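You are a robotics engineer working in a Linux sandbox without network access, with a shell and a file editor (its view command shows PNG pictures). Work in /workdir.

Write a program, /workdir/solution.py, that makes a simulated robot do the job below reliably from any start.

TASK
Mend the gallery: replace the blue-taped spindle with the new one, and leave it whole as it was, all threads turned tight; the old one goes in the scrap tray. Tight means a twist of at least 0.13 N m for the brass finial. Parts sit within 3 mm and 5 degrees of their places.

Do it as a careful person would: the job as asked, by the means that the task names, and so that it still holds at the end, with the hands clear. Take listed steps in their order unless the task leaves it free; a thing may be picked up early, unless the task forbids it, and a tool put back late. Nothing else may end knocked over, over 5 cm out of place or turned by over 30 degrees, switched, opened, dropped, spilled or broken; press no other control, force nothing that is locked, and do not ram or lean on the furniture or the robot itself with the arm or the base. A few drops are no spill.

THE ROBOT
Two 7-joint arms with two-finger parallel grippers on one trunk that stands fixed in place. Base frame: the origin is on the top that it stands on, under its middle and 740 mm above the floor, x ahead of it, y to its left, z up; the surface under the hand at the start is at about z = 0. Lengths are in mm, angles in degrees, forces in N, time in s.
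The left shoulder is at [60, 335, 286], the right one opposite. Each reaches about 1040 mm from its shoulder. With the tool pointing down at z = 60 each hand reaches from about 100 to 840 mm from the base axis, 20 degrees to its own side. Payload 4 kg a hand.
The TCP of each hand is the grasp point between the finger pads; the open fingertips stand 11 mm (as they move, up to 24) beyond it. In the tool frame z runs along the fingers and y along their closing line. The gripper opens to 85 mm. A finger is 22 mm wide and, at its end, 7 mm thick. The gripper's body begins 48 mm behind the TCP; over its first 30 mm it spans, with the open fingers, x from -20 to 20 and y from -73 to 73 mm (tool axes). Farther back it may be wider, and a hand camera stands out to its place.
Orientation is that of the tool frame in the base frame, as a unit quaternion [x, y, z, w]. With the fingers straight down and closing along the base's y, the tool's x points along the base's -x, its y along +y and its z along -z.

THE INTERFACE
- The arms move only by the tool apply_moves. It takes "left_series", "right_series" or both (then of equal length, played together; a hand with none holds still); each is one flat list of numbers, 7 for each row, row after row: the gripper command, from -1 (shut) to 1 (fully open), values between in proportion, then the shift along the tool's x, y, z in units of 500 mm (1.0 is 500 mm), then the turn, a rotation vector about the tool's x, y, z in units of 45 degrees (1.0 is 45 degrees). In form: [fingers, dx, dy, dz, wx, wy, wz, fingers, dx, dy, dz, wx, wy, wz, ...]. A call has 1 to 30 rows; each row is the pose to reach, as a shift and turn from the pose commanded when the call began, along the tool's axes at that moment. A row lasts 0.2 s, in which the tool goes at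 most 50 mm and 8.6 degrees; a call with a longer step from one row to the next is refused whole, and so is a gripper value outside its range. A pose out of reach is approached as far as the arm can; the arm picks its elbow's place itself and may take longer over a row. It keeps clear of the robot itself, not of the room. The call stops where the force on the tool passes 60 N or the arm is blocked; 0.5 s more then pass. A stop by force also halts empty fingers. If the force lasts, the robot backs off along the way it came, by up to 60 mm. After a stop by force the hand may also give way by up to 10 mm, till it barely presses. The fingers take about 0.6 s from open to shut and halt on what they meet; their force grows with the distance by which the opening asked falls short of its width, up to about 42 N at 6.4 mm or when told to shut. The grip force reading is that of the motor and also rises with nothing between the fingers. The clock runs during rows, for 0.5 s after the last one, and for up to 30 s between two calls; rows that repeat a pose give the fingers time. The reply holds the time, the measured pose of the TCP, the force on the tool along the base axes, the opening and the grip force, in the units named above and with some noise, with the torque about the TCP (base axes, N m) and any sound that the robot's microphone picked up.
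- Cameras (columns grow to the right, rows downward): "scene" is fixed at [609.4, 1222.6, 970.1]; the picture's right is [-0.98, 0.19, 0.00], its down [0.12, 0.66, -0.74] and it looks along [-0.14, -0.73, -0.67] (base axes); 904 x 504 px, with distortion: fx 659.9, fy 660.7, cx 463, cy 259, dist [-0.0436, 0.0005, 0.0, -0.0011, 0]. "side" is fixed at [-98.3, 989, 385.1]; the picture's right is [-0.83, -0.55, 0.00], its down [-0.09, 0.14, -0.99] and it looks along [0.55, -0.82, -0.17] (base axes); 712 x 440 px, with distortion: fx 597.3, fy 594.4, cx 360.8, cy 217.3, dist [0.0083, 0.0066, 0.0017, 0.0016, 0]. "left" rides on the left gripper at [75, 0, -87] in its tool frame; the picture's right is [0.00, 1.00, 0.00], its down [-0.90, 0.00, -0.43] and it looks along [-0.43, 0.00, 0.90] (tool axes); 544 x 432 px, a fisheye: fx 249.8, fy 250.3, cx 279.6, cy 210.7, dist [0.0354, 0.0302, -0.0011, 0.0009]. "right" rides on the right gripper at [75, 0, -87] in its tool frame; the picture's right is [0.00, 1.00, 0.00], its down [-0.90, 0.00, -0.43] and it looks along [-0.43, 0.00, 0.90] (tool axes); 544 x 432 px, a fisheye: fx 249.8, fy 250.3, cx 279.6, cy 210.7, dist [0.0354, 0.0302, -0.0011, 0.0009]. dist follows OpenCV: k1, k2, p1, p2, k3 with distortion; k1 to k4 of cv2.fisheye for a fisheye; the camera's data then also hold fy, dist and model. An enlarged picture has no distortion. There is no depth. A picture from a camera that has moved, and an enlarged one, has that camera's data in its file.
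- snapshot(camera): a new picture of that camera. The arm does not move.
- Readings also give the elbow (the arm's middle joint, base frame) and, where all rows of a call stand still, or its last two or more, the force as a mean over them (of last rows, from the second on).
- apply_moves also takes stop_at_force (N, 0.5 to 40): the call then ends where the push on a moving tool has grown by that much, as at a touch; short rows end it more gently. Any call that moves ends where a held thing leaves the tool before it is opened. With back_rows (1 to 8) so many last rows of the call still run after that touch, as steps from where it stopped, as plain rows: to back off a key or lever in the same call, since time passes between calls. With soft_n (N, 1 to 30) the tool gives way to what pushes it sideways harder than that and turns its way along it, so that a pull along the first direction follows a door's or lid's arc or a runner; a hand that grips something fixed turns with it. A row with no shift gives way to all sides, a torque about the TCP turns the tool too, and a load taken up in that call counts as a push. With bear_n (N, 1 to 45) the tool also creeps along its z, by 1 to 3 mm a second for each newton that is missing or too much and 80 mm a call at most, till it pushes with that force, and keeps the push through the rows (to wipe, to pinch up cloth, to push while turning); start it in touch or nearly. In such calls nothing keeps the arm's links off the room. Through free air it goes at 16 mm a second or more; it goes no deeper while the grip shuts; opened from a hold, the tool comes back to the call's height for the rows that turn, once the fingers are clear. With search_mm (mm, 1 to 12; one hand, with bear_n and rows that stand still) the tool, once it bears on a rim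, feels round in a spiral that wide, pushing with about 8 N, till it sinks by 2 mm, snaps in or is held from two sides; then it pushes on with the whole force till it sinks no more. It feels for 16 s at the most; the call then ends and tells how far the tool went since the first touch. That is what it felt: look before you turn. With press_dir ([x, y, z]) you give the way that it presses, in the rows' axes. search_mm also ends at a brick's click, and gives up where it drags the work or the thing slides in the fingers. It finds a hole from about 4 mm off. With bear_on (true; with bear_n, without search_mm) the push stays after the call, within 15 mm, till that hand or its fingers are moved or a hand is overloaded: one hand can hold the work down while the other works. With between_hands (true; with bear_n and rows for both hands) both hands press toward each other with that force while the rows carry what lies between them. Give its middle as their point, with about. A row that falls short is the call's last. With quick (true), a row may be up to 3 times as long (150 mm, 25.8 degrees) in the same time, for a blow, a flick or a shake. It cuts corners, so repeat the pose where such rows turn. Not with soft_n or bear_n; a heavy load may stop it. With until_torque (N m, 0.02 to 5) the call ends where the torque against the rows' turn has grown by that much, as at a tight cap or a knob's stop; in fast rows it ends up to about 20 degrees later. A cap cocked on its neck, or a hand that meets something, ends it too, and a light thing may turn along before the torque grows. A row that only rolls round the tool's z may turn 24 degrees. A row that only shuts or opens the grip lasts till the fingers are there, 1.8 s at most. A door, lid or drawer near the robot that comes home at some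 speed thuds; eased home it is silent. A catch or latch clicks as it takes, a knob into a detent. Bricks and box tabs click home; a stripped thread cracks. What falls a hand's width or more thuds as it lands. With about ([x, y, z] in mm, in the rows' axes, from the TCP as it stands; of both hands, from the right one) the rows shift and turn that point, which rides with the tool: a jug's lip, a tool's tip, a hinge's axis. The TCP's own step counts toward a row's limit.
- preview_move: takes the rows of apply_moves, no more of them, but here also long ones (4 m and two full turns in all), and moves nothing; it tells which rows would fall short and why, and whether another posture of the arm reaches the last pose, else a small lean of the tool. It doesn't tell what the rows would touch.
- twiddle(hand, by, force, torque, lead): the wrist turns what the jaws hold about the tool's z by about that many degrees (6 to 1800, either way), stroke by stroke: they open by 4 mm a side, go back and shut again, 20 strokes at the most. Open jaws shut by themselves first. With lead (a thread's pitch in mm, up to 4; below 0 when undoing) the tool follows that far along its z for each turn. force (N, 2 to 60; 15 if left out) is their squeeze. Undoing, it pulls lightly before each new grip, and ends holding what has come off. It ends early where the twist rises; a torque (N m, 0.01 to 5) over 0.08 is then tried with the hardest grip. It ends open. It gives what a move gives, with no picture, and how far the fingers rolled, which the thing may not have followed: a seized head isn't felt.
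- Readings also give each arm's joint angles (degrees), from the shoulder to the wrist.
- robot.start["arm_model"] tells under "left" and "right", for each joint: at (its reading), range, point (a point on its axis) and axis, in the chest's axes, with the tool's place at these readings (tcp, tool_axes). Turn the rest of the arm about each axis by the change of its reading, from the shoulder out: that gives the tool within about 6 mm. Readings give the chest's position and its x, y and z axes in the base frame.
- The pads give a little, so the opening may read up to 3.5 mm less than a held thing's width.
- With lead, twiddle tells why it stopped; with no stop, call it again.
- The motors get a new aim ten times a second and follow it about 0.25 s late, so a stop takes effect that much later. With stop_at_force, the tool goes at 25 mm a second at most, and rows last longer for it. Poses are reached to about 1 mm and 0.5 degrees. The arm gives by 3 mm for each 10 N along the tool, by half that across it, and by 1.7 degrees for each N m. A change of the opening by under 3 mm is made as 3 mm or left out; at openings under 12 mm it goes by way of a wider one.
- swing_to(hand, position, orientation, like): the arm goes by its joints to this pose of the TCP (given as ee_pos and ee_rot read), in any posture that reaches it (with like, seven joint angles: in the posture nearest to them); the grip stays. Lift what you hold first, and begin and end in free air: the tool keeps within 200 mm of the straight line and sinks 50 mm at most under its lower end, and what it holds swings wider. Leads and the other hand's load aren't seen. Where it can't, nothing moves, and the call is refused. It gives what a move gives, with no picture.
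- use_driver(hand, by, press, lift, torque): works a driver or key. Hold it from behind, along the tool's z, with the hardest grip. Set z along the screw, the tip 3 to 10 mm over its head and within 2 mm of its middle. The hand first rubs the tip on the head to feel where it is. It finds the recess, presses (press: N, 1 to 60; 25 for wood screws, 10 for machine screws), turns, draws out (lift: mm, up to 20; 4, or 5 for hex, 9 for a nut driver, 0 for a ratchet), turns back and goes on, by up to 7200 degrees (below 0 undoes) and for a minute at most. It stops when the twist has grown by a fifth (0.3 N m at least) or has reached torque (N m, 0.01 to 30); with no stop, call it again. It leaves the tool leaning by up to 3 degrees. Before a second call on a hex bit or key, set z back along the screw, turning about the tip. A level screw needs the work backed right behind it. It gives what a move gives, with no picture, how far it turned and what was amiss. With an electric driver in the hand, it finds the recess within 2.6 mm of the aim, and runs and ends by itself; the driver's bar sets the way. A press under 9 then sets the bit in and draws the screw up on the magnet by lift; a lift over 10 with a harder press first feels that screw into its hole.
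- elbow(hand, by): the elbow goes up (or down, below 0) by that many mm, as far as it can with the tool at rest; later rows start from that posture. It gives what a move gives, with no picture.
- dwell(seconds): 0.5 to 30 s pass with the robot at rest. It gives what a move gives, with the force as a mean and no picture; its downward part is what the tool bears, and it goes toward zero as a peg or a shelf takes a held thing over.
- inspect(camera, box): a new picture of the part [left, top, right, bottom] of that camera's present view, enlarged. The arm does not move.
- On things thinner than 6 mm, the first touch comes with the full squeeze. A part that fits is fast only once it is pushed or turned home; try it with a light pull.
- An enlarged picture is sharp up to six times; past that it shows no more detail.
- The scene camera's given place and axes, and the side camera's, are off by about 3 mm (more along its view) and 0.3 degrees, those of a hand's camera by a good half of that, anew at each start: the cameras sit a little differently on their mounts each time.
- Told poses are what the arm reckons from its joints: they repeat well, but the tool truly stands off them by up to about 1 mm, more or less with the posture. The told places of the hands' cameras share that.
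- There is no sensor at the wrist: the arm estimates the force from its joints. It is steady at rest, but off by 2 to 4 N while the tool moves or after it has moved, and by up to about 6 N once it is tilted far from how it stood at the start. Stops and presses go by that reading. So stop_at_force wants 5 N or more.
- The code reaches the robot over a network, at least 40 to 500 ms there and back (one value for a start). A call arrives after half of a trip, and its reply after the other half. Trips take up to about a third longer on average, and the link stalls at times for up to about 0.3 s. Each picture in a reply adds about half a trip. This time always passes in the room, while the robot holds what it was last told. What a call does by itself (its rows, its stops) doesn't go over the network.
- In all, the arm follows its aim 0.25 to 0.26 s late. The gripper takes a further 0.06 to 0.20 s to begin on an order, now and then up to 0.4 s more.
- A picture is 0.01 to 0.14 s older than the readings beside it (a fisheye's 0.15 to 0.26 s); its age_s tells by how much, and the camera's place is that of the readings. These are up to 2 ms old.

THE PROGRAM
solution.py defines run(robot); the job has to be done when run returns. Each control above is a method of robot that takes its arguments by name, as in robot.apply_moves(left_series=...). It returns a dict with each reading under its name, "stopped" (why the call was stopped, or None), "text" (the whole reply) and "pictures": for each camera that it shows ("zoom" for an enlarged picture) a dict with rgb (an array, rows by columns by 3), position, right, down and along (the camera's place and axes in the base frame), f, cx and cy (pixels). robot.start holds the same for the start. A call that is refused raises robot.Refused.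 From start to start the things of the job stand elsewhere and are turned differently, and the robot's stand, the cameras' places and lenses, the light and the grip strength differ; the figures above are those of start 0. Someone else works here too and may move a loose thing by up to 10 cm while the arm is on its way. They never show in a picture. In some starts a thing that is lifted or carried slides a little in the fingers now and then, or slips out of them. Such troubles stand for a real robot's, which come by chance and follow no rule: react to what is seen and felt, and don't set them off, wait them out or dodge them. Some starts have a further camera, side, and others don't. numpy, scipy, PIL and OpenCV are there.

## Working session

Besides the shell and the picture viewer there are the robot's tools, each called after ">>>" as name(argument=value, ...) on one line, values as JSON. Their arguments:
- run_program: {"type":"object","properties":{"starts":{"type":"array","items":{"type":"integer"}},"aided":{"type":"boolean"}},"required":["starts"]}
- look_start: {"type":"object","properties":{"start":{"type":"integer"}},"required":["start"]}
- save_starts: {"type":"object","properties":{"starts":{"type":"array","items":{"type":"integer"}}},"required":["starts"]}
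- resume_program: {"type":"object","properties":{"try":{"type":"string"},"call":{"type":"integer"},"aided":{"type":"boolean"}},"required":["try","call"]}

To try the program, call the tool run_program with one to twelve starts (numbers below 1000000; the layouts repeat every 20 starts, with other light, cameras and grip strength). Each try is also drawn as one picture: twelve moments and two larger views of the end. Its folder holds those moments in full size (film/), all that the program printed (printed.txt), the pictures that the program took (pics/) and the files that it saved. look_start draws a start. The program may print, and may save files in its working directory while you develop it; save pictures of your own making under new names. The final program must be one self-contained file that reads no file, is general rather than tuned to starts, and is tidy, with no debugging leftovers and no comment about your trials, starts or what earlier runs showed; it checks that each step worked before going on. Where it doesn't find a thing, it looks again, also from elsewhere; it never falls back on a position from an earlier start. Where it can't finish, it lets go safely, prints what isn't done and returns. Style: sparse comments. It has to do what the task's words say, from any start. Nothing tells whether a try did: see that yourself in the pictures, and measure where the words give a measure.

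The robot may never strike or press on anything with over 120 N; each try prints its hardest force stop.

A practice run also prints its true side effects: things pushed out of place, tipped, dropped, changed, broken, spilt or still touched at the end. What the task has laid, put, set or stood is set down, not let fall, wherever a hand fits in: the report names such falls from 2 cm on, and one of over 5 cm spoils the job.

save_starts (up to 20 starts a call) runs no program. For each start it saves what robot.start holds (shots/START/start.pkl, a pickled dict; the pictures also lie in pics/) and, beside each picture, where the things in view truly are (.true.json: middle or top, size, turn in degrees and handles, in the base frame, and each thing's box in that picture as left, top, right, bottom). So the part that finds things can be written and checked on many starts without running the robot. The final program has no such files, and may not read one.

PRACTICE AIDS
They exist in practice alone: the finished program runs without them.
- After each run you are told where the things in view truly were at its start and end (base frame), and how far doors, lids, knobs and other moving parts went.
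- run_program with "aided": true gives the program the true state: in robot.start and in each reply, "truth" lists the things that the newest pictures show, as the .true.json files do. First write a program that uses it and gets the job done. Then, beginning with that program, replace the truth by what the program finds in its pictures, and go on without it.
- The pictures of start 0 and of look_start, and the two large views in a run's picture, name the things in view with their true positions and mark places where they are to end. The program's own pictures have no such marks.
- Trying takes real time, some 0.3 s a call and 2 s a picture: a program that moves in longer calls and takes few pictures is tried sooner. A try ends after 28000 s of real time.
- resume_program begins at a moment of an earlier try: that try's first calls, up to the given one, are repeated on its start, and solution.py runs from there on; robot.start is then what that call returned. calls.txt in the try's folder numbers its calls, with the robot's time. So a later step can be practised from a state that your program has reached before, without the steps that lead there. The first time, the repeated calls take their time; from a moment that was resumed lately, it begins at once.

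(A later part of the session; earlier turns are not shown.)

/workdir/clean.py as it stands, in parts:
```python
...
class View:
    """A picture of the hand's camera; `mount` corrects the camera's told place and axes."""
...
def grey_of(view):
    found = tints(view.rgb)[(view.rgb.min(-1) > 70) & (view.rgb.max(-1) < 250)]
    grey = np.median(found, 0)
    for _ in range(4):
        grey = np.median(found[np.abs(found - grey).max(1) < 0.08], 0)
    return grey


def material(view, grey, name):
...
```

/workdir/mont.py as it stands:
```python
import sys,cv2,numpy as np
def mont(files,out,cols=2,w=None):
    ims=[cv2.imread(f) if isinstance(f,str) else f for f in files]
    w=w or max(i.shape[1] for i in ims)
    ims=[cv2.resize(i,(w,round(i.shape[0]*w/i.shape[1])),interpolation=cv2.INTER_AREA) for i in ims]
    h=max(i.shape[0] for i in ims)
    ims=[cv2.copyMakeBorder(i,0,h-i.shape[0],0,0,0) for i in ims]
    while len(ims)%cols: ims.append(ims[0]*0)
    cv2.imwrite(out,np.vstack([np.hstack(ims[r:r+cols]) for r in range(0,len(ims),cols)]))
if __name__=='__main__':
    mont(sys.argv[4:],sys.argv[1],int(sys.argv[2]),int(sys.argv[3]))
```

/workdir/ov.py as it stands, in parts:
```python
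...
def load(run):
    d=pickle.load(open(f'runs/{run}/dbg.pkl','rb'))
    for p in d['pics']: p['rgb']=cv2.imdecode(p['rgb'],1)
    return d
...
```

```bash
cd /workdir && cat src/e_job.py
```

```text
# ---------------------------------------------------------------- the job

Load = namedtuple('Load', 'name shape pose')
OVERHEAD = 240.0
FINIALS = {'far finial': POST_X, 'near finial': -POST_X}
FINIAL_GAP, RAIL_GAP, SPINDLE_GAP = 38.0, 46.0, 28.0
RAIL_GRIP, SPINDLE_GRIP = vec(8, 0, 23), 99.0
SEARCH = [0 * X, 0 * X] + [r * vec(math.cos(a), math.sin(a), 0) for r, count in ((1.2, 6), (2.4, 8))
                           for a in np.arange(count) * 2 * np.pi / count]


class Job:
    def __init__(self, robot):
        self.robot, self.arm = robot, Arm(robot, 'left')
        self.mount = np.zeros(6)
        self.lens = View(robot.start['pictures']['left'], self.mount)
        self.camera = compose(inverse(self.arm.pose), self.lens.told)
        self.spots, self.seated = {}, {}
        self.load = None

    # ---- looking

    def look(self):
        return View(self.robot.snapshot(camera='left')['pictures']['left'], self.mount)

    def zoom(self, point, radius):
        self.lens.told = compose(self.arm.pose, self.camera)
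        middle = self.lens.remount(self.mount).project(point)
        half = np.clip(radius / self.lens.pixel_size(point), 45, 200)
        middle = np.clip(middle, half, np.array(self.lens.rgb.shape[1::-1]) - half)
        reply = self.robot.inspect(camera='left', box=[int(v) for v in (*(middle - half), *(middle + half))])
        return View(reply['pictures']['zoom'], self.mount)

    def look_from(self, p, yaw, gap=None):
        self.arm.travel(Pose(p, down(yaw)), OVERHEAD, gap)
        return self.look()

    def measure(self, views, shape, guess, give, reach, least, name):
        pose, share = fit(views, shape, sweep(views, shape, guess, reach), give, prior=guess)
        if share < least:
            raise Trouble(f'the {name} is not where it should be')
        return pose

    def on_gallery(self, x, y=0.0, z=0.0):
        return compose(self.gallery, upright((x, y, z)))

    @property
    def yaw(self):
        return azimuth(self.gallery.R[:, 0])

    def find_gallery(self):
        for x, y, z, yaw in ((380, 350, 350, 90), (400, 280, 380, 0), (380, 420, 400, 90), (380, 220, 400, 90)):
            view = self.look_from(vec(x, y, z), yaw, 85)
            self.grey = grey_of(view)
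            self.gallery = gallery_in(view, self.grey)
            if self.gallery:
                return
        raise Trouble('the gallery was not found')

    def calibrate(self):
        """Find the camera's true mount, and the finials, from views all round."""
        ends = [self.on_gallery(x, z=RAIL_TOP).p for x in (-POST_X, POST_X)]
        wide = [self.look_from(self.on_gallery(20, y, 290).p, self.yaw + yaw)
                for y, yaw in ((-70, -90), (0, 0), (70, 90))]
        sights = [(view, k) for view in wide for k in (0, 1)]
        for yaw in (135, 45, -45, -135):
            self.arm.go(Pose(ends[1] + 80 * UP, down(yaw)))
            sights.append((self.zoom(ends[1] + BALL, 24), 1))

        def misfit(values):
            spots = [vec(*values[6:8], RAIL_TOP), vec(*values[8:], RAIL_TOP)]
            parts = [values[:3] / 3, values[3:6] / 0.4, [(np.linalg.norm(spots[1] - spots[0]) - 2 * POST_X) / 0.3]]
            for view, k, pixel in marks:
                off = view.remount(values[:6]).project(spots[k] + BALL) - pixel
                parts.append(np.arcsinh(off * view.pixel_size(spots[k]) / 0.25))
            return np.concatenate(parts)

        for reach in (8, 2):
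            marks = []
            for view, k in sights:
                guess = sweep([view.remount(self.mount)], FINIAL, upright(ends[k]), reach)
                pose, share = fit([view], FINIAL, guess, (3, 3, 0, 0, 0, 0))
                if share > 0.45:
                    marks.append((view, k, view.project(pose.p + BALL)))
            if len(marks) < 6:
                raise Trouble('the finials could not be measured')
            values = least_squares(misfit, [*self.mount, *ends[0][:2], *ends[1][:2]]).x
            self.mount, ends = values[:6], [vec(*values[6:8], RAIL_TOP), vec(*values[8:], RAIL_TOP)]
        self.gallery = frame_between(*ends)
        self.wide = [view.remount(self.mount) for view in wide]

    def find_taped_slot(self):
        for side in (-1, 1):
            view = self.look_from(self.on_gallery(20, 110 * side, 240).p, self.yaw + 90 * side)
            tape = material(view, self.grey, 'tape')
            blue = [view.sample(view.project(np.array([self.on_gallery(x, z=z).p for z in range(50, 104, 2)])),
                                tape).sum() for x in SLOTS]
            if max(blue) > 2 and max(blue) > 3 * sorted(blue)[-2]:
                self.slot = SLOTS[int(np.argmax(blue))]
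                return
        raise Trouble('no blue tape was seen')

    def beside_gallery(self, points):
        x, y, _ = np.moveaxis((points - self.gallery.p) @ self.gallery.R, -1, 0)
        return np.hypot(np.maximum(np.abs(x) - 150, 0), np.maximum(np.abs(y) - 32, 0))

    def spare_in(self, views):
        for spot in standing_spindles(views, self.grey, BLOCK_FOOT):
            if self.beside_gallery(spot) > 10:
                guess = sweep(views, SPINDLE, upright(at_height(spot, BLOCK_FOOT)), 8)
                pose, share = fit(views, SPINDLE, guess, (4, 4, 0, 0, 0, 0), reach=2)
                if share > 0.4:
                    return pose
        return None

    def find_spare(self):
        for x, y, yaw in ((170, -20, 90), (140, -60, 0), (170, 40, -90), (60, -140, 90), (260, -20, 90)):
            spare = self.spare_in([self.look_from(self.on_gallery(x, y, 320).p, self.yaw + yaw)])
            if spare:
                return spare
        raise Trouble('the new spindle was not found')

    def find_tray(self):
        for x, y, yaw in ((280, -30, 90), (260, 20, 0), (280, -100, 90), (150, 0, 90)):
            tray = tray_in(self.look_from(self.on_gallery(x, y, 330).p, self.yaw + yaw), self.grey)
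            if tray:
                return tray
        raise Trouble('the scrap tray was not found')

    def measure_ends(self, shape, guess, offsets, z, radius, name):
        """Measure a long thing by its two ends; the far one, seen from straight above, sets its place."""
        ends = []
        for x, offset in zip((-POST_X, POST_X), offsets):
            end, part = compose(guess, upright((x, 0, z))).p, compose(guess, upright(offset))
            pose = self.measure([self.zoom(end, radius)], shape, part, (3, 3, 0, 0, 0, 0), 5, 0.45, name)
            ends.append(end + pose.p - part.p)
        way = unit(ends[1] - ends[0])
        return upright(at_height(ends[1] - POST_X * way, guess.p[2]), azimuth(way))

    def measure_posts(self):
        self.arm.travel(Pose(self.on_gallery(RAIL_GRIP[0], z=225).p, down(self.yaw)), 215, 85)
        tops = [(x, 0, POST_TOP) for x in (-POST_X, POST_X)]
        self.gallery = self.measure_ends(POST, self.gallery, tops, POST_TOP + 10, 24, 'post')

    def footprint(self, name):
        return np.outer(np.arange(-120, 121, 10) if name == 'rail' else [0], self.gallery.R[:, 0])

    def choose_spot(self, name, views):
        """Bare bench for a part, on the robot's side of the gallery and with room for the hand."""
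        def grid(xs, ys):
            return np.array([self.on_gallery(x, y).p for x in xs for y in ys])

        def apart(points, others):
            return np.linalg.norm((points[:, :, None] - others)[..., :2], axis=-1).min((1, 2))

        table = np.median(views[0].sample(views[0].project(grid(range(-80, 81, 10), range(-200, -79, 10)))), 0)
        spots = grid(range(-100, 151, 5), range(-230, -89, 5))
        feet = spots[:, None] + self.footprint(name)
        good = PLAN.at(clearance_in(views, table), feet).min(1) > 30
        good &= [self.arm.has_room(Pose(spot + 25 * UP, down(0)), 2) for spot in spots]
        spare = self.spare_in(views)
        if spare:
            good &= (apart(feet, spare.p[None]) > 62) & (apart(spots[:, None], spare.p[None]) > 88)
        for other, spot in self.spots.items():
            if other != name:
                good &= apart(feet, spot + self.footprint(other)) > 54
        if not good.any():
            return None
        wish = self.on_gallery(0, -160).p if name == 'rail' else self.on_gallery(0.3 * FINIALS.get(name, 0), -98).p
        return min(spots[good], key=lambda spot: np.linalg.norm(spot - wish))

    def free_spot(self, name):
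        views = []
        for x, y, yaw in ((30, -110, -90), (30, -150, 0), (0, -190, 90)):
            views.append(self.look_from(self.on_gallery(x, y, 290).p, self.yaw + yaw))
            spot = self.choose_spot(name, views)
            if spot is not None:
                self.spots[name] = spot
                return spot
        raise Trouble(f'there is no free place on the bench for the {name}')

    # ---- handling

    def take(self, name, shape, pose, width):
        self.arm.take(width, name)
        self.load = Load(name, shape, compose(inverse(self.arm.pose), pose))

    def load_pose(self):
        return compose(self.arm.pose, self.load.pose)

    def tool_for(self, goal, R=None):
        """The pose of the tool that puts the held part at `goal`; a turned part may face any way."""
        if self.load.shape is RAIL_FRONT:
            return compose(goal, inverse(self.load.pose))
        R = self.arm.aim.R if R is None else R
        R = Rotation.align_vectors([goal.R[:, 2]], [R @ self.load.pose.R[:, 2]])[0].as_matrix() @ R
        return Pose(goal.p - R @ self.load.pose.p, R)

    def check_load(self, shape=None, give=None):
        """See how the held part lies in the fingers now. Returns how far it has moved in them."""
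        guess, shape = self.load_pose(), shape or self.load.shape
        if self.load.shape is RAIL_FRONT:
            view = self.zoom(compose(guess, upright((POST_X - 20, 0, 14))).p, 36)
            give = give or (3, 0.5, 1, 0.1, 2, 0.5)
        else:
            view = self.zoom(guess.p + guess.R[:, 2] * shape.length * 0.5, 30)
            give = (2, 2, 2, 3, 3, 0)
        pose = self.measure([view], shape, guess, give, 5, 0.4, self.load.name)
        self.load = self.load._replace(pose=compose(inverse(self.arm.pose), pose))
        return np.linalg.norm(pose.p - guess.p)

    def proud(self, goal):
        return self.load_pose().p[2] - goal.p[2]

    def let_go(self, gap):
        self.load = None
        self.arm.release(gap)
        self.arm.go(self.arm.aim.p - 45 * self.arm.aim.R[:, 2], step=15)

    def reach_in(self, tool, gap, name):
        """Come down the last stretch along the fingers, feeling for anything in the way."""
        self.arm.go(Pose(tool.p - 32 * tool.R[:, 2], tool.R), gap=gap)
        if self.arm.go(tool.p, step=5, stop_at_force=10):
            raise Trouble(f'something is in the way to the {name}')
        self.arm.settle(tool, slack=0.7)

    def set_down(self, spot, yaw, gap):
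        goal = upright(spot, self.yaw)
        self.arm.travel(self.tool_for(upright(spot + 45 * UP, self.yaw), down(yaw)), OVERHEAD)
        self.check_load()
        self.arm.go(self.tool_for(upright(spot + 8 * UP, self.yaw)))
        if not self.arm.feel(-14 * UP) or abs(self.proud(goal)) > 5:
            raise Trouble(f'the {self.load.name} did not come down on the bench')
        self.let_go(gap)

    def seat(self, locate, lead_in, slack):
        """Lower the held turned part into its place; where it stands proud, look again and feel round."""
        hover = self.arm.aim
        for shift in SEARCH:
            goal = locate()
            self.check_load()
            self.arm.settle(self.tool_for(upright(goal.p + shift + (lead_in + 3) * UP)), self.load.pose.p[None])
            self.arm.feel(-(lead_in + 8) * UP)
            if self.proud(goal) < slack:
                return goal
            self.arm.go(self.arm.aim.p + 10 * UP, hover)
        raise Trouble(f'the {self.load.name} does not go into its place')

    # ---- finials

    def post_plan(self, name):
        """A finial's place, half the roll that keeps the camera off the arm's column, and the grip's height."""
        foot = self.on_gallery(FINIALS[name], z=RAIL_TOP).p
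        half = 135 if np.linalg.norm((foot - self.arm.shoulder)[:2]) > 230 else 105
        return foot, half, 40.0 if self.arm.has_room(Pose(foot + 40 * UP, down(0))) else 45.0

    def over_ball(self, foot, height, yaw):
        """The grip on a finial, leaning away from the shoulder where the arm needs it."""
        outward = np.cross(UP, unit(at_height(foot - self.arm.shoulder, 0)))
        for lean in np.arange(0, 8, 0.25):
            R = spin(outward * lean) @ down(yaw)
            tool = Pose(foot + BALL - (height - BALL[2]) * R[:, 2], R)
            if self.arm.has_room(tool):
                break
        return tool

    def measure_on_post(self, guess):
        """A finial's foot, height included, from two opposite sides."""
        views = []
        for yaw in (90, -90):
            self.arm.travel(Pose(at_height(guess, RAIL_TOP + 82), down(yaw)), 215, FINIAL_GAP)
            views.append(self.zoom(guess + BALL, 24))
        return self.measure(views, FINIAL, upright(guess), (3, 3, 3, 0, 0, 0), 5, 0.5, 'finial').p

    def turn_finial(self, name, foot, by):
        """Turn a finial stroke by stroke, following its thread; clockwise above zero."""
        _, half, height = self.post_plan(name)
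        count = math.ceil(abs(by) / (2 * half))
        for k in range(count):
            start = self.over_ball(foot - UP * PITCH * by * k / count / 360, height, math.copysign(half, by))
            firm = by < 0 and k == 0
            self.arm.stroke(start, by / count, 0 if firm else 20, FINIAL_GAP, (-0.7 if by > 0 else 0.3) * UP)

    def unscrew(self, name):
        foot, half, height = self.post_plan(name)
        for _ in range(4):
            foot = self.measure_on_post(foot)
            seated = self.seated.setdefault(name, foot[2])
            left = (THREAD_TURNS - (foot[2] - seated) / PITCH) * 360
            self.reach_in(self.over_ball(foot, height, -half), FINIAL_GAP, name)
            if left < 150:
                self.turn_finial(name, foot, -2 * half)
                self.take(name, FINIAL, upright(at_height(foot, RAIL_TOP + THREAD_TURNS * PITCH)), 26)
                self.arm.go(self.arm.aim.p + 12 * UP, step=4)
                return
            self.turn_finial(name, foot, 10 - left)
            self.let_go(FINIAL_GAP)
            foot = at_height(foot, seated + THREAD_TURNS * PITCH)
        raise Trouble(f'the {name} does not come loose')

    def park_finial(self, name):
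        self.set_down(self.free_spot(name), self.yaw - 90, FINIAL_GAP)

    def pick_finial(self, name):
        guess, R = self.spots[name], down(self.yaw - 90)
        self.arm.travel(Pose(guess + 80 * UP, R), OVERHEAD, FINIAL_GAP)
        foot = self.measure([self.zoom(guess + BALL, 26)], FINIAL, upright(guess), (3, 3, 0, 0, 0, 0), 8, 0.55, name)
        self.reach_in(Pose(foot.p + self.post_plan(name)[2] * UP, R), FINIAL_GAP, name)
        self.take(name, FINIAL, foot, 26)

    def start_finial(self, name):
        """Set the held finial on its stud and give it the first stroke."""
        foot, half, _ = self.post_plan(name)

        def locate():
            post = upright(at_height(foot, POST_TOP))
            post = self.measure([self.zoom(post.p + 18 * UP, 16)], STUD_END, post, (2, 2, 0, 0, 0, 0), 4, 0.5, 'stud')
            return upright(at_height(post.p, RAIL_TOP + THREAD_TURNS * PITCH))

        self.arm.travel(self.tool_for(upright(foot + 46 * UP), down(half)), OVERHEAD)
        goal = self.seat(locate, STUD_TOP - RAIL_TOP - THREAD_TURNS * PITCH, 1.5)
        self.load, self.arm.load_width = None, None
        pushed = Pose(self.arm.aim.p - 1.2 * UP, self.arm.aim.R)
        self.arm.play([(0, pushed)] + self.arm.roll_rows(pushed, 2 * half, 0))
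        return goal.p - UP * PITCH * 2 * half / 360

    def tighten(self, name, foot):
        """Short strokes with the hardest grip; the pads slip before the thread can strip."""
        start = self.over_ball(at_height(foot, RAIL_TOP), self.post_plan(name)[2], 20)
        self.arm.stroke(start, 40, FINIAL_GAP, FINIAL_GAP, 0 * UP)
        idle = self.arm.reading('moment')[2]
        for _ in range(5):
            self.arm.stroke(start, 40, 0, FINIAL_GAP, 0 * UP)
            if self.arm.reading('moment')[2] - idle > 0.2:
                return True
        return False

    def screw_on(self, name):
        foot = self.start_finial(name)
        left = (foot[2] - RAIL_TOP) / PITCH * 360
        for _ in range(4):
            self.turn_finial(name, foot, max(left - 5, 0))
            felt = self.tighten(name, foot)
            self.let_go(FINIAL_GAP)
            foot = self.measure_on_post(at_height(foot, RAIL_TOP))
            left = (foot[2] - self.seated[name]) / PITCH * 360
            if felt and left < 130:
                return
            self.reach_in(self.over_ball(foot, self.post_plan(name)[2], 0), FINIAL_GAP, name)
        self.let_go(FINIAL_GAP)
        raise Trouble(f'the {name} does not come tight')

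    # ---- rail

    def take_rail(self, guess):
        self.arm.travel(compose(guess, Pose(RAIL_GRIP + 85 * UP, down(0))), 215, 85)
        rail = self.measure_ends(RAIL, guess, [(0, 0, 0)] * 2, 14, 40, 'rail')
        self.reach_in(compose(rail, Pose(RAIL_GRIP, down(0))), RAIL_GAP, 'rail')
        self.take('rail', RAIL_FRONT, rail, 30)
        if self.arm.go(self.arm.aim.p + 32 * UP, step=5, stop_at_force=15):
            raise Trouble('the rail does not come free')

    def lift_rail(self):
        self.free_spot('rail')
        self.take_rail(self.on_gallery(0, z=POST_TOP))

    def park_rail(self):
        self.set_down(self.spots['rail'], self.yaw, RAIL_GAP)

    def pick_rail(self):
        self.measure_posts()
        self.take_rail(upright(self.spots['rail'], self.yaw))

    def fit_rail(self):
        """A rail that lands on a stud tips in the fingers; it is then laid down and taken anew."""
        home, level = self.on_gallery(0, z=POST_TOP), (3, 0.1, 0, 0, 0, 0)
        self.arm.travel(self.tool_for(self.on_gallery(0, -90, STUD_TOP + 25)), 190)
        self.check_load()
        self.arm.go(self.tool_for(self.on_gallery(0, 0, STUD_TOP + 25)))
        self.check_load(RAIL_HOLE, level)
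        holes = np.array([compose(self.load.pose, upright(x * X)).p for x in (-POST_X, POST_X)])
        self.arm.settle(self.tool_for(self.on_gallery(0, 0, STUD_TOP + 4)), holes)
        if not self.arm.feel(-10 * UP) and self.check_load(RAIL_HOLE, level) < 0.45:
            self.arm.feel(-22 * UP, 8)
            if self.proud(home) < 3:
                self.let_go(RAIL_GAP)
                return
        self.arm.go(at_height(self.arm.aim.p, STUD_TOP + 45), step=5)
        self.park_rail()
        raise Trouble('the rail does not go onto its studs')

    # ---- spindles

    def pull_old_spindle(self):
        self.measure_posts()
        old, R = self.on_gallery(self.slot, z=SPINDLE_FOOT), down(self.yaw + 90, 55)
        self.arm.travel(Pose(old.p + 92 * UP - 69 * R[:, 2], R), 215, SPINDLE_GAP)
        view = self.zoom(old.p + 60 * UP, 60)
        old = self.measure([view], SPINDLE, old, (1, 0.3, 0, 0, 0, 0), 2, 0.3, 'old spindle')
        self.reach_in(Pose(old.p + 92 * UP - 14 * R[:, 2], R), SPINDLE_GAP, 'old spindle')
        self.take('old spindle', SPINDLE, old, 15)
        self.arm.go(self.arm.aim.p + 20 * UP, step=5)
        self.arm.go(at_height(self.arm.aim.p, 270))

    def scrap(self):
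        tray = self.find_tray()
        R = down(azimuth(tray.R[:, 0]) % 180 - 180, -35)
        spot = tray.p - 26 * unit(at_height(R[:, 0], 0)) - 14 * R[:, 2]
        self.arm.travel(Pose(spot + 110 * UP, R), 280)
        self.measure([self.look()], TRAY, tray, (2, 2, 0, 0, 0, 1), 4, 0.2, 'scrap tray')
        self.arm.go(spot + 30 * UP)
        self.arm.feel(-25 * UP)
        self.let_go(SPINDLE_GAP)
        self.look_from(at_height(tray.p, 200), heading(R))

    def pull_spare(self):
        guess, R = self.find_spare(), down(self.yaw + 90)
        self.arm.travel(Pose(guess.p + 150 * UP, R), OVERHEAD, SPINDLE_GAP + 10)
        view = self.zoom(guess.p + 65 * UP, 36)
        spare = self.measure([view], SPINDLE, guess, (4, 4, 0, 1, 1, 0), 6, 0.5, 'new spindle')
        self.reach_in(Pose(spare.p + SPINDLE_GRIP * spare.R[:, 2], R), SPINDLE_GAP, 'new spindle')
        self.take('new spindle', SPINDLE, spare, 15)
        self.arm.go(self.arm.aim.p + 20 * UP, step=5)

    def fit_spare(self):
        mouth = self.on_gallery(self.slot, z=BASE_TOP)

        def locate():
            socket = self.measure([self.zoom(mouth.p, 16)], SOCKET, mouth, (2, 2, 0, 0, 0, 0), 3, 0.6, 'socket')
            return upright(socket.p - TENON * UP)

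        self.arm.travel(self.tool_for(upright(mouth.p + 45 * UP)), 280)
        goal = self.seat(locate, TENON, 3.5)
        self.let_go(SPINDLE_GAP)
        self.measure([self.zoom(goal.p + 63 * UP, 36)], SPINDLE, goal, (1, 1, 1, 2, 2, 0), 2, 0.5, 'new spindle')

    # ---- the whole

    def make_room(self):
        other = Arm(self.robot, 'right')
        other.go(at_height(other.aim.p, 400), Pose(vec(340, -300, 400), down(135)))

    def back_off(self):
        if not self.load:
            self.arm.release(max(self.arm.gap, self.arm.width + 12))
        self.arm.go(at_height(self.arm.aim.p, max(self.arm.aim.p[2], OVERHEAD)), step=20)

    def move(self, fetch, deliver, *args):
        """Fetch a part and deliver it, beginning again after a setback."""
        for tries_left in range(4, -1, -1):
            try:
                if not self.load:
                    fetch(*args)
                deliver(*args)
                return
            except Lost:
                raise
            except Trouble as trouble:
                print('again:', trouble)
                self.back_off()
                if not tries_left:
                    raise

    def mend(self):
        self.make_room()
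        self.find_gallery()
        self.find_taped_slot()
        self.calibrate()
        spot = self.choose_spot('rail', self.wide)
        if spot is not None:
            self.spots['rail'] = spot
        for name in FINIALS:
            self.move(self.unscrew, self.park_finial, name)
        self.move(self.lift_rail, self.park_rail)
        self.move(self.pull_old_spindle, self.scrap)
        self.move(self.pull_spare, self.fit_spare)
        self.move(self.pick_rail, self.fit_rail)
        for name in FINIALS:
            self.move(self.pick_finial, self.screw_on, name)
        self.look_from(self.on_gallery(60, 0, 330).p, 90, 85)


def run(robot):
    Job(robot).mend()
```

```bash
cd /workdir && mkdir -p v2 && cp src/*.py v2/ && cat ov.py dev.py | head -60 && python3 - <<'E'
import pickle
s=pickle.load(open('shots/0/start.pkl','rb'))
print(s['arm_model']['left']['range'])
E
ls runs | tail -12; grep -c . runs/019_start20/dbg.txt; grep PIC runs/019_start20/dbg.txt | awk '{print $3,$4,$5}' | tr '\n' ';' | cut -c1-2600
```

```text
from dev import *
def load(run):
    d=pickle.load(open(f'runs/{run}/dbg.pkl','rb'))
    for p in d['pics']: p['rgb']=cv2.imdecode(p['rgb'],1)
    return d
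def views_of(d,f):
    V=[]
    for n,(e,a) in zip(f['pics'],f['eyes']):
        v=View(d['pics'][n],np.zeros(6)); v.eye,v.axes=e,a; V.append(v)
    return V
def tiles(run,sel,size=330,d=None):
    d=d or load(run); ims=[]
    for i,f in enumerate(d['fits']):
        if sel(i,f):
            for v in views_of(d,f):
                ims.append(label(overlay(v,[(globals()[f['shape']],Pose(*f['pose']))],size=size),f"{run[-7:]} {i} {f['who'][-22:]} {f['share']:.2f}"))
    return ims
if __name__=='__main__':
    run=sys.argv[1]; ids=eval(sys.argv[2]); cols=int(sys.argv[3]); size=int(sys.argv[4])
    mont(tiles(run,lambda i,f:i in ids,size),'pics/m.png',cols,size)
import sys,glob,json,pickle
for f in ('a_geom','b_shapes','c_vision'): exec(open(f'/workdir/src/{f}.py').read())
from mont import mont
def overlay(view,items,crop=None,scale=None,size=360):
    im=view.lens['rgb'][:,:,::-1].copy()
    pts=[view.outline(s,p)[1] for s,p in items]
    al=np.vstack(pts)
    if not len(al): return cv2.resize(im,(size,size))
    c=(al.min(0)+al.max(0))/2; h=crop or (al.max(0)-al.min(0)).max()*0.65+4
    k=size/(2*h); M=np.array([[k,0,size/2-k*c[0]],[0,k,size/2-k*c[1]]])
    im=cv2.warpAffine(im,M,(size,size),flags=cv2.INTER_CUBIC)
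    for q in al: cv2.circle(im,tuple(np.round((q*k+M[:,2])*8).astype(int)),6,(255,255,0),-1,cv2.LINE_AA,3)
    return im
def label(im,t): cv2.putText(im,t,(3,14),0,0.45,(0,0,0),3); cv2.putText(im,t,(3,14),0,0.45,(255,255,255),1); return im
[[-175.0, 175.0], [-126.0, 126.0], [-175.0, 175.0], [2.0, 145.0], [-175.0, 175.0], [-117.0, 117.0], [-175.0, 175.0]]
018_start1
018_start17
019_start20
019_start21
019_start22
019_start23
019_start25
019_start27
019_start28
019_start29
020_start23
020_start29
307
0 snapshot find_gallery/look_from/look;1 snapshot find_taped_slot/look_from/look;2 snapshot calibrate/look_from/look;3 snapshot calibrate/look_from/look;4 snapshot calibrate/look_from/look;5 inspect calibrate/zoom;6 inspect calibrate/zoom;7 inspect calibrate/zoom;8 inspect calibrate/zoom;9 inspect move/unscrew/measure_on_post/zoom;10 inspect move/unscrew/measure_on_post/zoom;11 inspect move/unscrew/measure_on_post/zoom;12 inspect move/unscrew/measure_on_post/zoom;13 snapshot move/park_finial/free_spot/look_from/look;14 inspect move/park_finial/set_down/check_load/zoom;15 inspect move/unscrew/measure_on_post/zoom;16 inspect move/unscrew/measure_on_post/zoom;17 inspect move/unscrew/measure_on_post/zoom;18 inspect move/unscrew/measure_on_post/zoom;19 inspect move/unscrew/measure_on_post/zoom;20 inspect move/unscrew/measure_on_post/zoom;21 snapshot move/park_finial/free_spot/look_from/look;22 inspect move/park_finial/set_down/check_load/zoom;23 snapshot move/lift_rail/free_spot/look_from/look;24 inspect move/lift_rail/take_rail/measure_ends/zoom;25 inspect move/lift_rail/take_rail/measure_ends/zoom;26 inspect move/park_rail/set_down/check_load/zoom;27 inspect move/pull_old_spindle/measure_posts/measure_ends/zoom;28 inspect move/pull_old_spindle/measure_posts/measure_ends/zoom;29 inspect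 move/pull_old_spindle/zoom;30 snapshot move/scrap/find_tray/look_from/look;31 snapshot move/scrap/look;32 snapshot move/scrap/look_from/look;33 snapshot move/pull_spare/find_spare/look_from/look;34 inspect move/pull_spare/zoom;35 inspect move/fit_spare/seat/locate/zoom;36 inspect move/fit_spare/seat/check_load/zoom;37 inspect move/fit_spare/zoom;38 inspect move/pick_rail/measure_posts/measure_ends/zoom;39 inspect move/pick_rail/measure_posts/measure_ends/zoom;40 inspect move/pick_rail/take_rail/measure_ends/zoom;41 inspect move/pick_rail/take_rail/measure_ends/zoom;42 inspect move/fit_rail/check_load/zoom;43 inspect move/fit_rail/check_load/zoom;44 inspect move/fit_rail/check_load/zoom;45 inspect move/pick_finial/zoom;46 inspect move/screw_on/start_finial/seat/locate/zoom;47 inspect move/screw_on/start_finial/seat/check_load/zoom;48 inspect move/screw_on/measure_on_post/zoom;49 inspect move/screw_on/measure_on_post/zoom;50 inspect move/pick_finial/zoom;51 inspect move/screw_on/start_finial/seat/locate/zoom;52 inspect move/screw_on/start_finial/seat/check_load/zoom;53 inspect move/screw_on/measure_on_post/zoom;54 inspect move/screw_on/measure_on_post/zoom;55 snapshot look_from/look;
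```

```bash
cd /workdir && cat > t2.py <<'E'
from ov import *
ims=[]
for s in (20,21,22,28):
    d=load(f'019_start{s}')
    g=grey_of(View(d['pics'][0],np.zeros(6)))
    for p in d['pics']:
        if p['who'].endswith('scrap/look_from/look') or p['who'].endswith('pull_old_spindle/zoom'):
            v=View(p,np.zeros(6))
            m=np.dstack([material(v,g,'tape'),material(v,g,'spindle'),material(v,g,'tray')*0.5])*255
            ims+= [p['rgb'][:,:,::-1].copy(),m.astype(np.uint8)]
mont(ims,'pics/m.png',4,330)
E
python3 t2.py; grep -n "check_load" runs/019_start2[0258]/dbg.txt | grep FIT | awk '{$1="";print}' | cut -c1-170 | sed 's/  */ /g' | head -40
```

```text
 FIT 30 move/park_finial/set_down/check_load FINIAL [383.67 291.29 44.23] d [-0.63 -0.21 -0.17] rot [-1.58 0.37 -0.01] share 0.85
 FIT 35 move/park_finial/set_down/check_load FINIAL [313.32 290.44 45.39] d [-0.61 -0.01 0.29] rot [-1.06 -0.12 0. ] share 0.87
 FIT 39 move/park_rail/set_down/check_load RAIL_FRONT [349.58 231.06 43.54] d [ 0.74 0.26 -1.36] rot [-0. -0.79 -0.02] share 0.95
 FIT 48 move/fit_spare/seat/check_load SPINDLE [328.66 391.07 77.04] d [0.62 0.2 1.04] rot [ 0.14 -0.4 0. ] share 0.77
 FIT 54 move/fit_rail/check_load RAIL_FRONT [349.16 301.31 168.81] d [-0.52 0.69 -0.01] rot [-0. -0.13 0.1 ] share 0.88
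 FIT 55 move/fit_rail/check_load RAIL_HOLE [349.27 390.75 169.11] d [ 0.11 -0.06 -0. ] rot [0. 0. 0.] share 0.55
 FIT 56 move/fit_rail/check_load RAIL_HOLE [350.01 390.36 137.42] d [ 0.29 0.2 -0. ] rot [0. 0. 0.] share 0.57
 FIT 59 move/screw_on/start_finial/seat/check_load FINIAL [461.18 391.92 181.18] d [-0.41 0.82 -0.12] rot [0.81 0.59 0. ] share 0.86
 FIT 63 move/screw_on/start_finial/seat/check_load FINIAL [236.85 390.44 180.5 ] d [-0.43 0.61 -0.2 ] rot [1.13 0.17 0. ] share 0.88
 FIT 30 move/park_finial/set_down/check_load FINIAL [308.2 339.8 43.35] d [-0.3 0.69 -1.55] rot [-1.71 0.65 0. ] share 0.77
 FIT 34 move/park_finial/set_down/check_load FINIAL [277.88 224.67 43.46] d [-0.35 -0.13 -0.94] rot [-0.86 0.2 -0. ] share 0.88
 FIT 38 move/park_rail/set_down/check_load RAIL_FRONT [300.67 279.78 41.75] d [ 1.15 0.25 -3.12] rot [-0. -0.19 0.03] share 0.86
 FIT 47 move/fit_spare/seat/check_load SPINDLE [275.53 438.93 75.02] d [-0.68 -0.06 -0.08] rot [ 0.28 -0.2 0. ] share 0.75
 FIT 53 move/fit_rail/check_load RAIL_FRONT [298.55 347.03 168.22] d [ 0.72 -1.14 -0.78] rot [ 0.01 -0.11 0.17] share 0.96
 FIT 54 move/fit_rail/check_load RAIL_HOLE [297.39 437.86 169.22] d [-0.06 -0.17 0. ] rot [0. 0. 0.] share 0.47
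 FIT 55 move/fit_rail/check_load RAIL_HOLE [298.1 438.1 137.92] d [0.02 0.13 0. ] rot [0. 0. 0.] share 0.55
 FIT 58 move/screw_on/start_finial/seat/check_load FINIAL [409.83 436.91 179.41] d [-0.34 -1.49 -1.49] rot [0.72 0.88 0. ] share 0.84
 FIT 63 move/screw_on/start_finial/seat/check_load FINIAL [185.12 437.16 179.35] d [-0.54 -1.34 -1.55] rot [1.58 0.39 0. ] share 0.86
 FIT 26 move/park_finial/set_down/check_load FINIAL [334.22 190.73 43.51] d [-0.07 -0.03 -1.18] rot [-1.92 -0.06 0.01] share 0.81
 FIT 26 move/park_finial/set_down/check_load FINIAL [334.87 190.57 44.11] d [ 0.73 -0.25 -0.49] rot [-1.39 0.36 -0. ] share 0.80
 FIT 30 move/park_finial/set_down/check_load FINIAL [264.74 190.52 44.81] d [ 1.19 -0.4 0.11] rot [-0.9 -0.07 -0. ] share 0.86
 FIT 34 move/park_rail/set_down/check_load RAIL_FRONT [299.15 131.17 42.96] d [ 0.45 0.84 -1.74] rot [-0.01 -0.39 0.1 ] share 0.82
 FIT 43 move/fit_spare/seat/check_load SPINDLE [276.89 290.59 77.25] d [-0.14 0.32 1.25] rot [-0.07 -0.04 -0. ] share 0.78
 FIT 49 move/fit_rail/check_load RAIL_FRONT [300.88 200.19 168.4 ] d [ 0.76 0.39 -0.22] rot [ 0. -0.28 -0.23] share 0.96
 FIT 50 move/fit_rail/check_load RAIL_HOLE [299.3 290.46 168.84] d [-0.23 -0.01 0. ] rot [0. 0. 0.] share 0.53
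 FIT 51 move/fit_rail/check_load RAIL_HOLE [299.37 290.68 137.73] d [0.01 0.25 0. ] rot [0. 0. 0.] share 0.55
 FIT 54 move/screw_on/start_finial/seat/check_load FINIAL [411.36 291.44 181.1 ] d [-0.07 1.02 0.2 ] rot [ 0.87 0.69 -0. ] share 0.85
 FIT 58 move/screw_on/start_finial/seat/check_load FINIAL [187.61 290.59 181.39] d [ 0.26 0.39 -0.11] rot [ 1.05 0.3 -0. ] share 0.91
```

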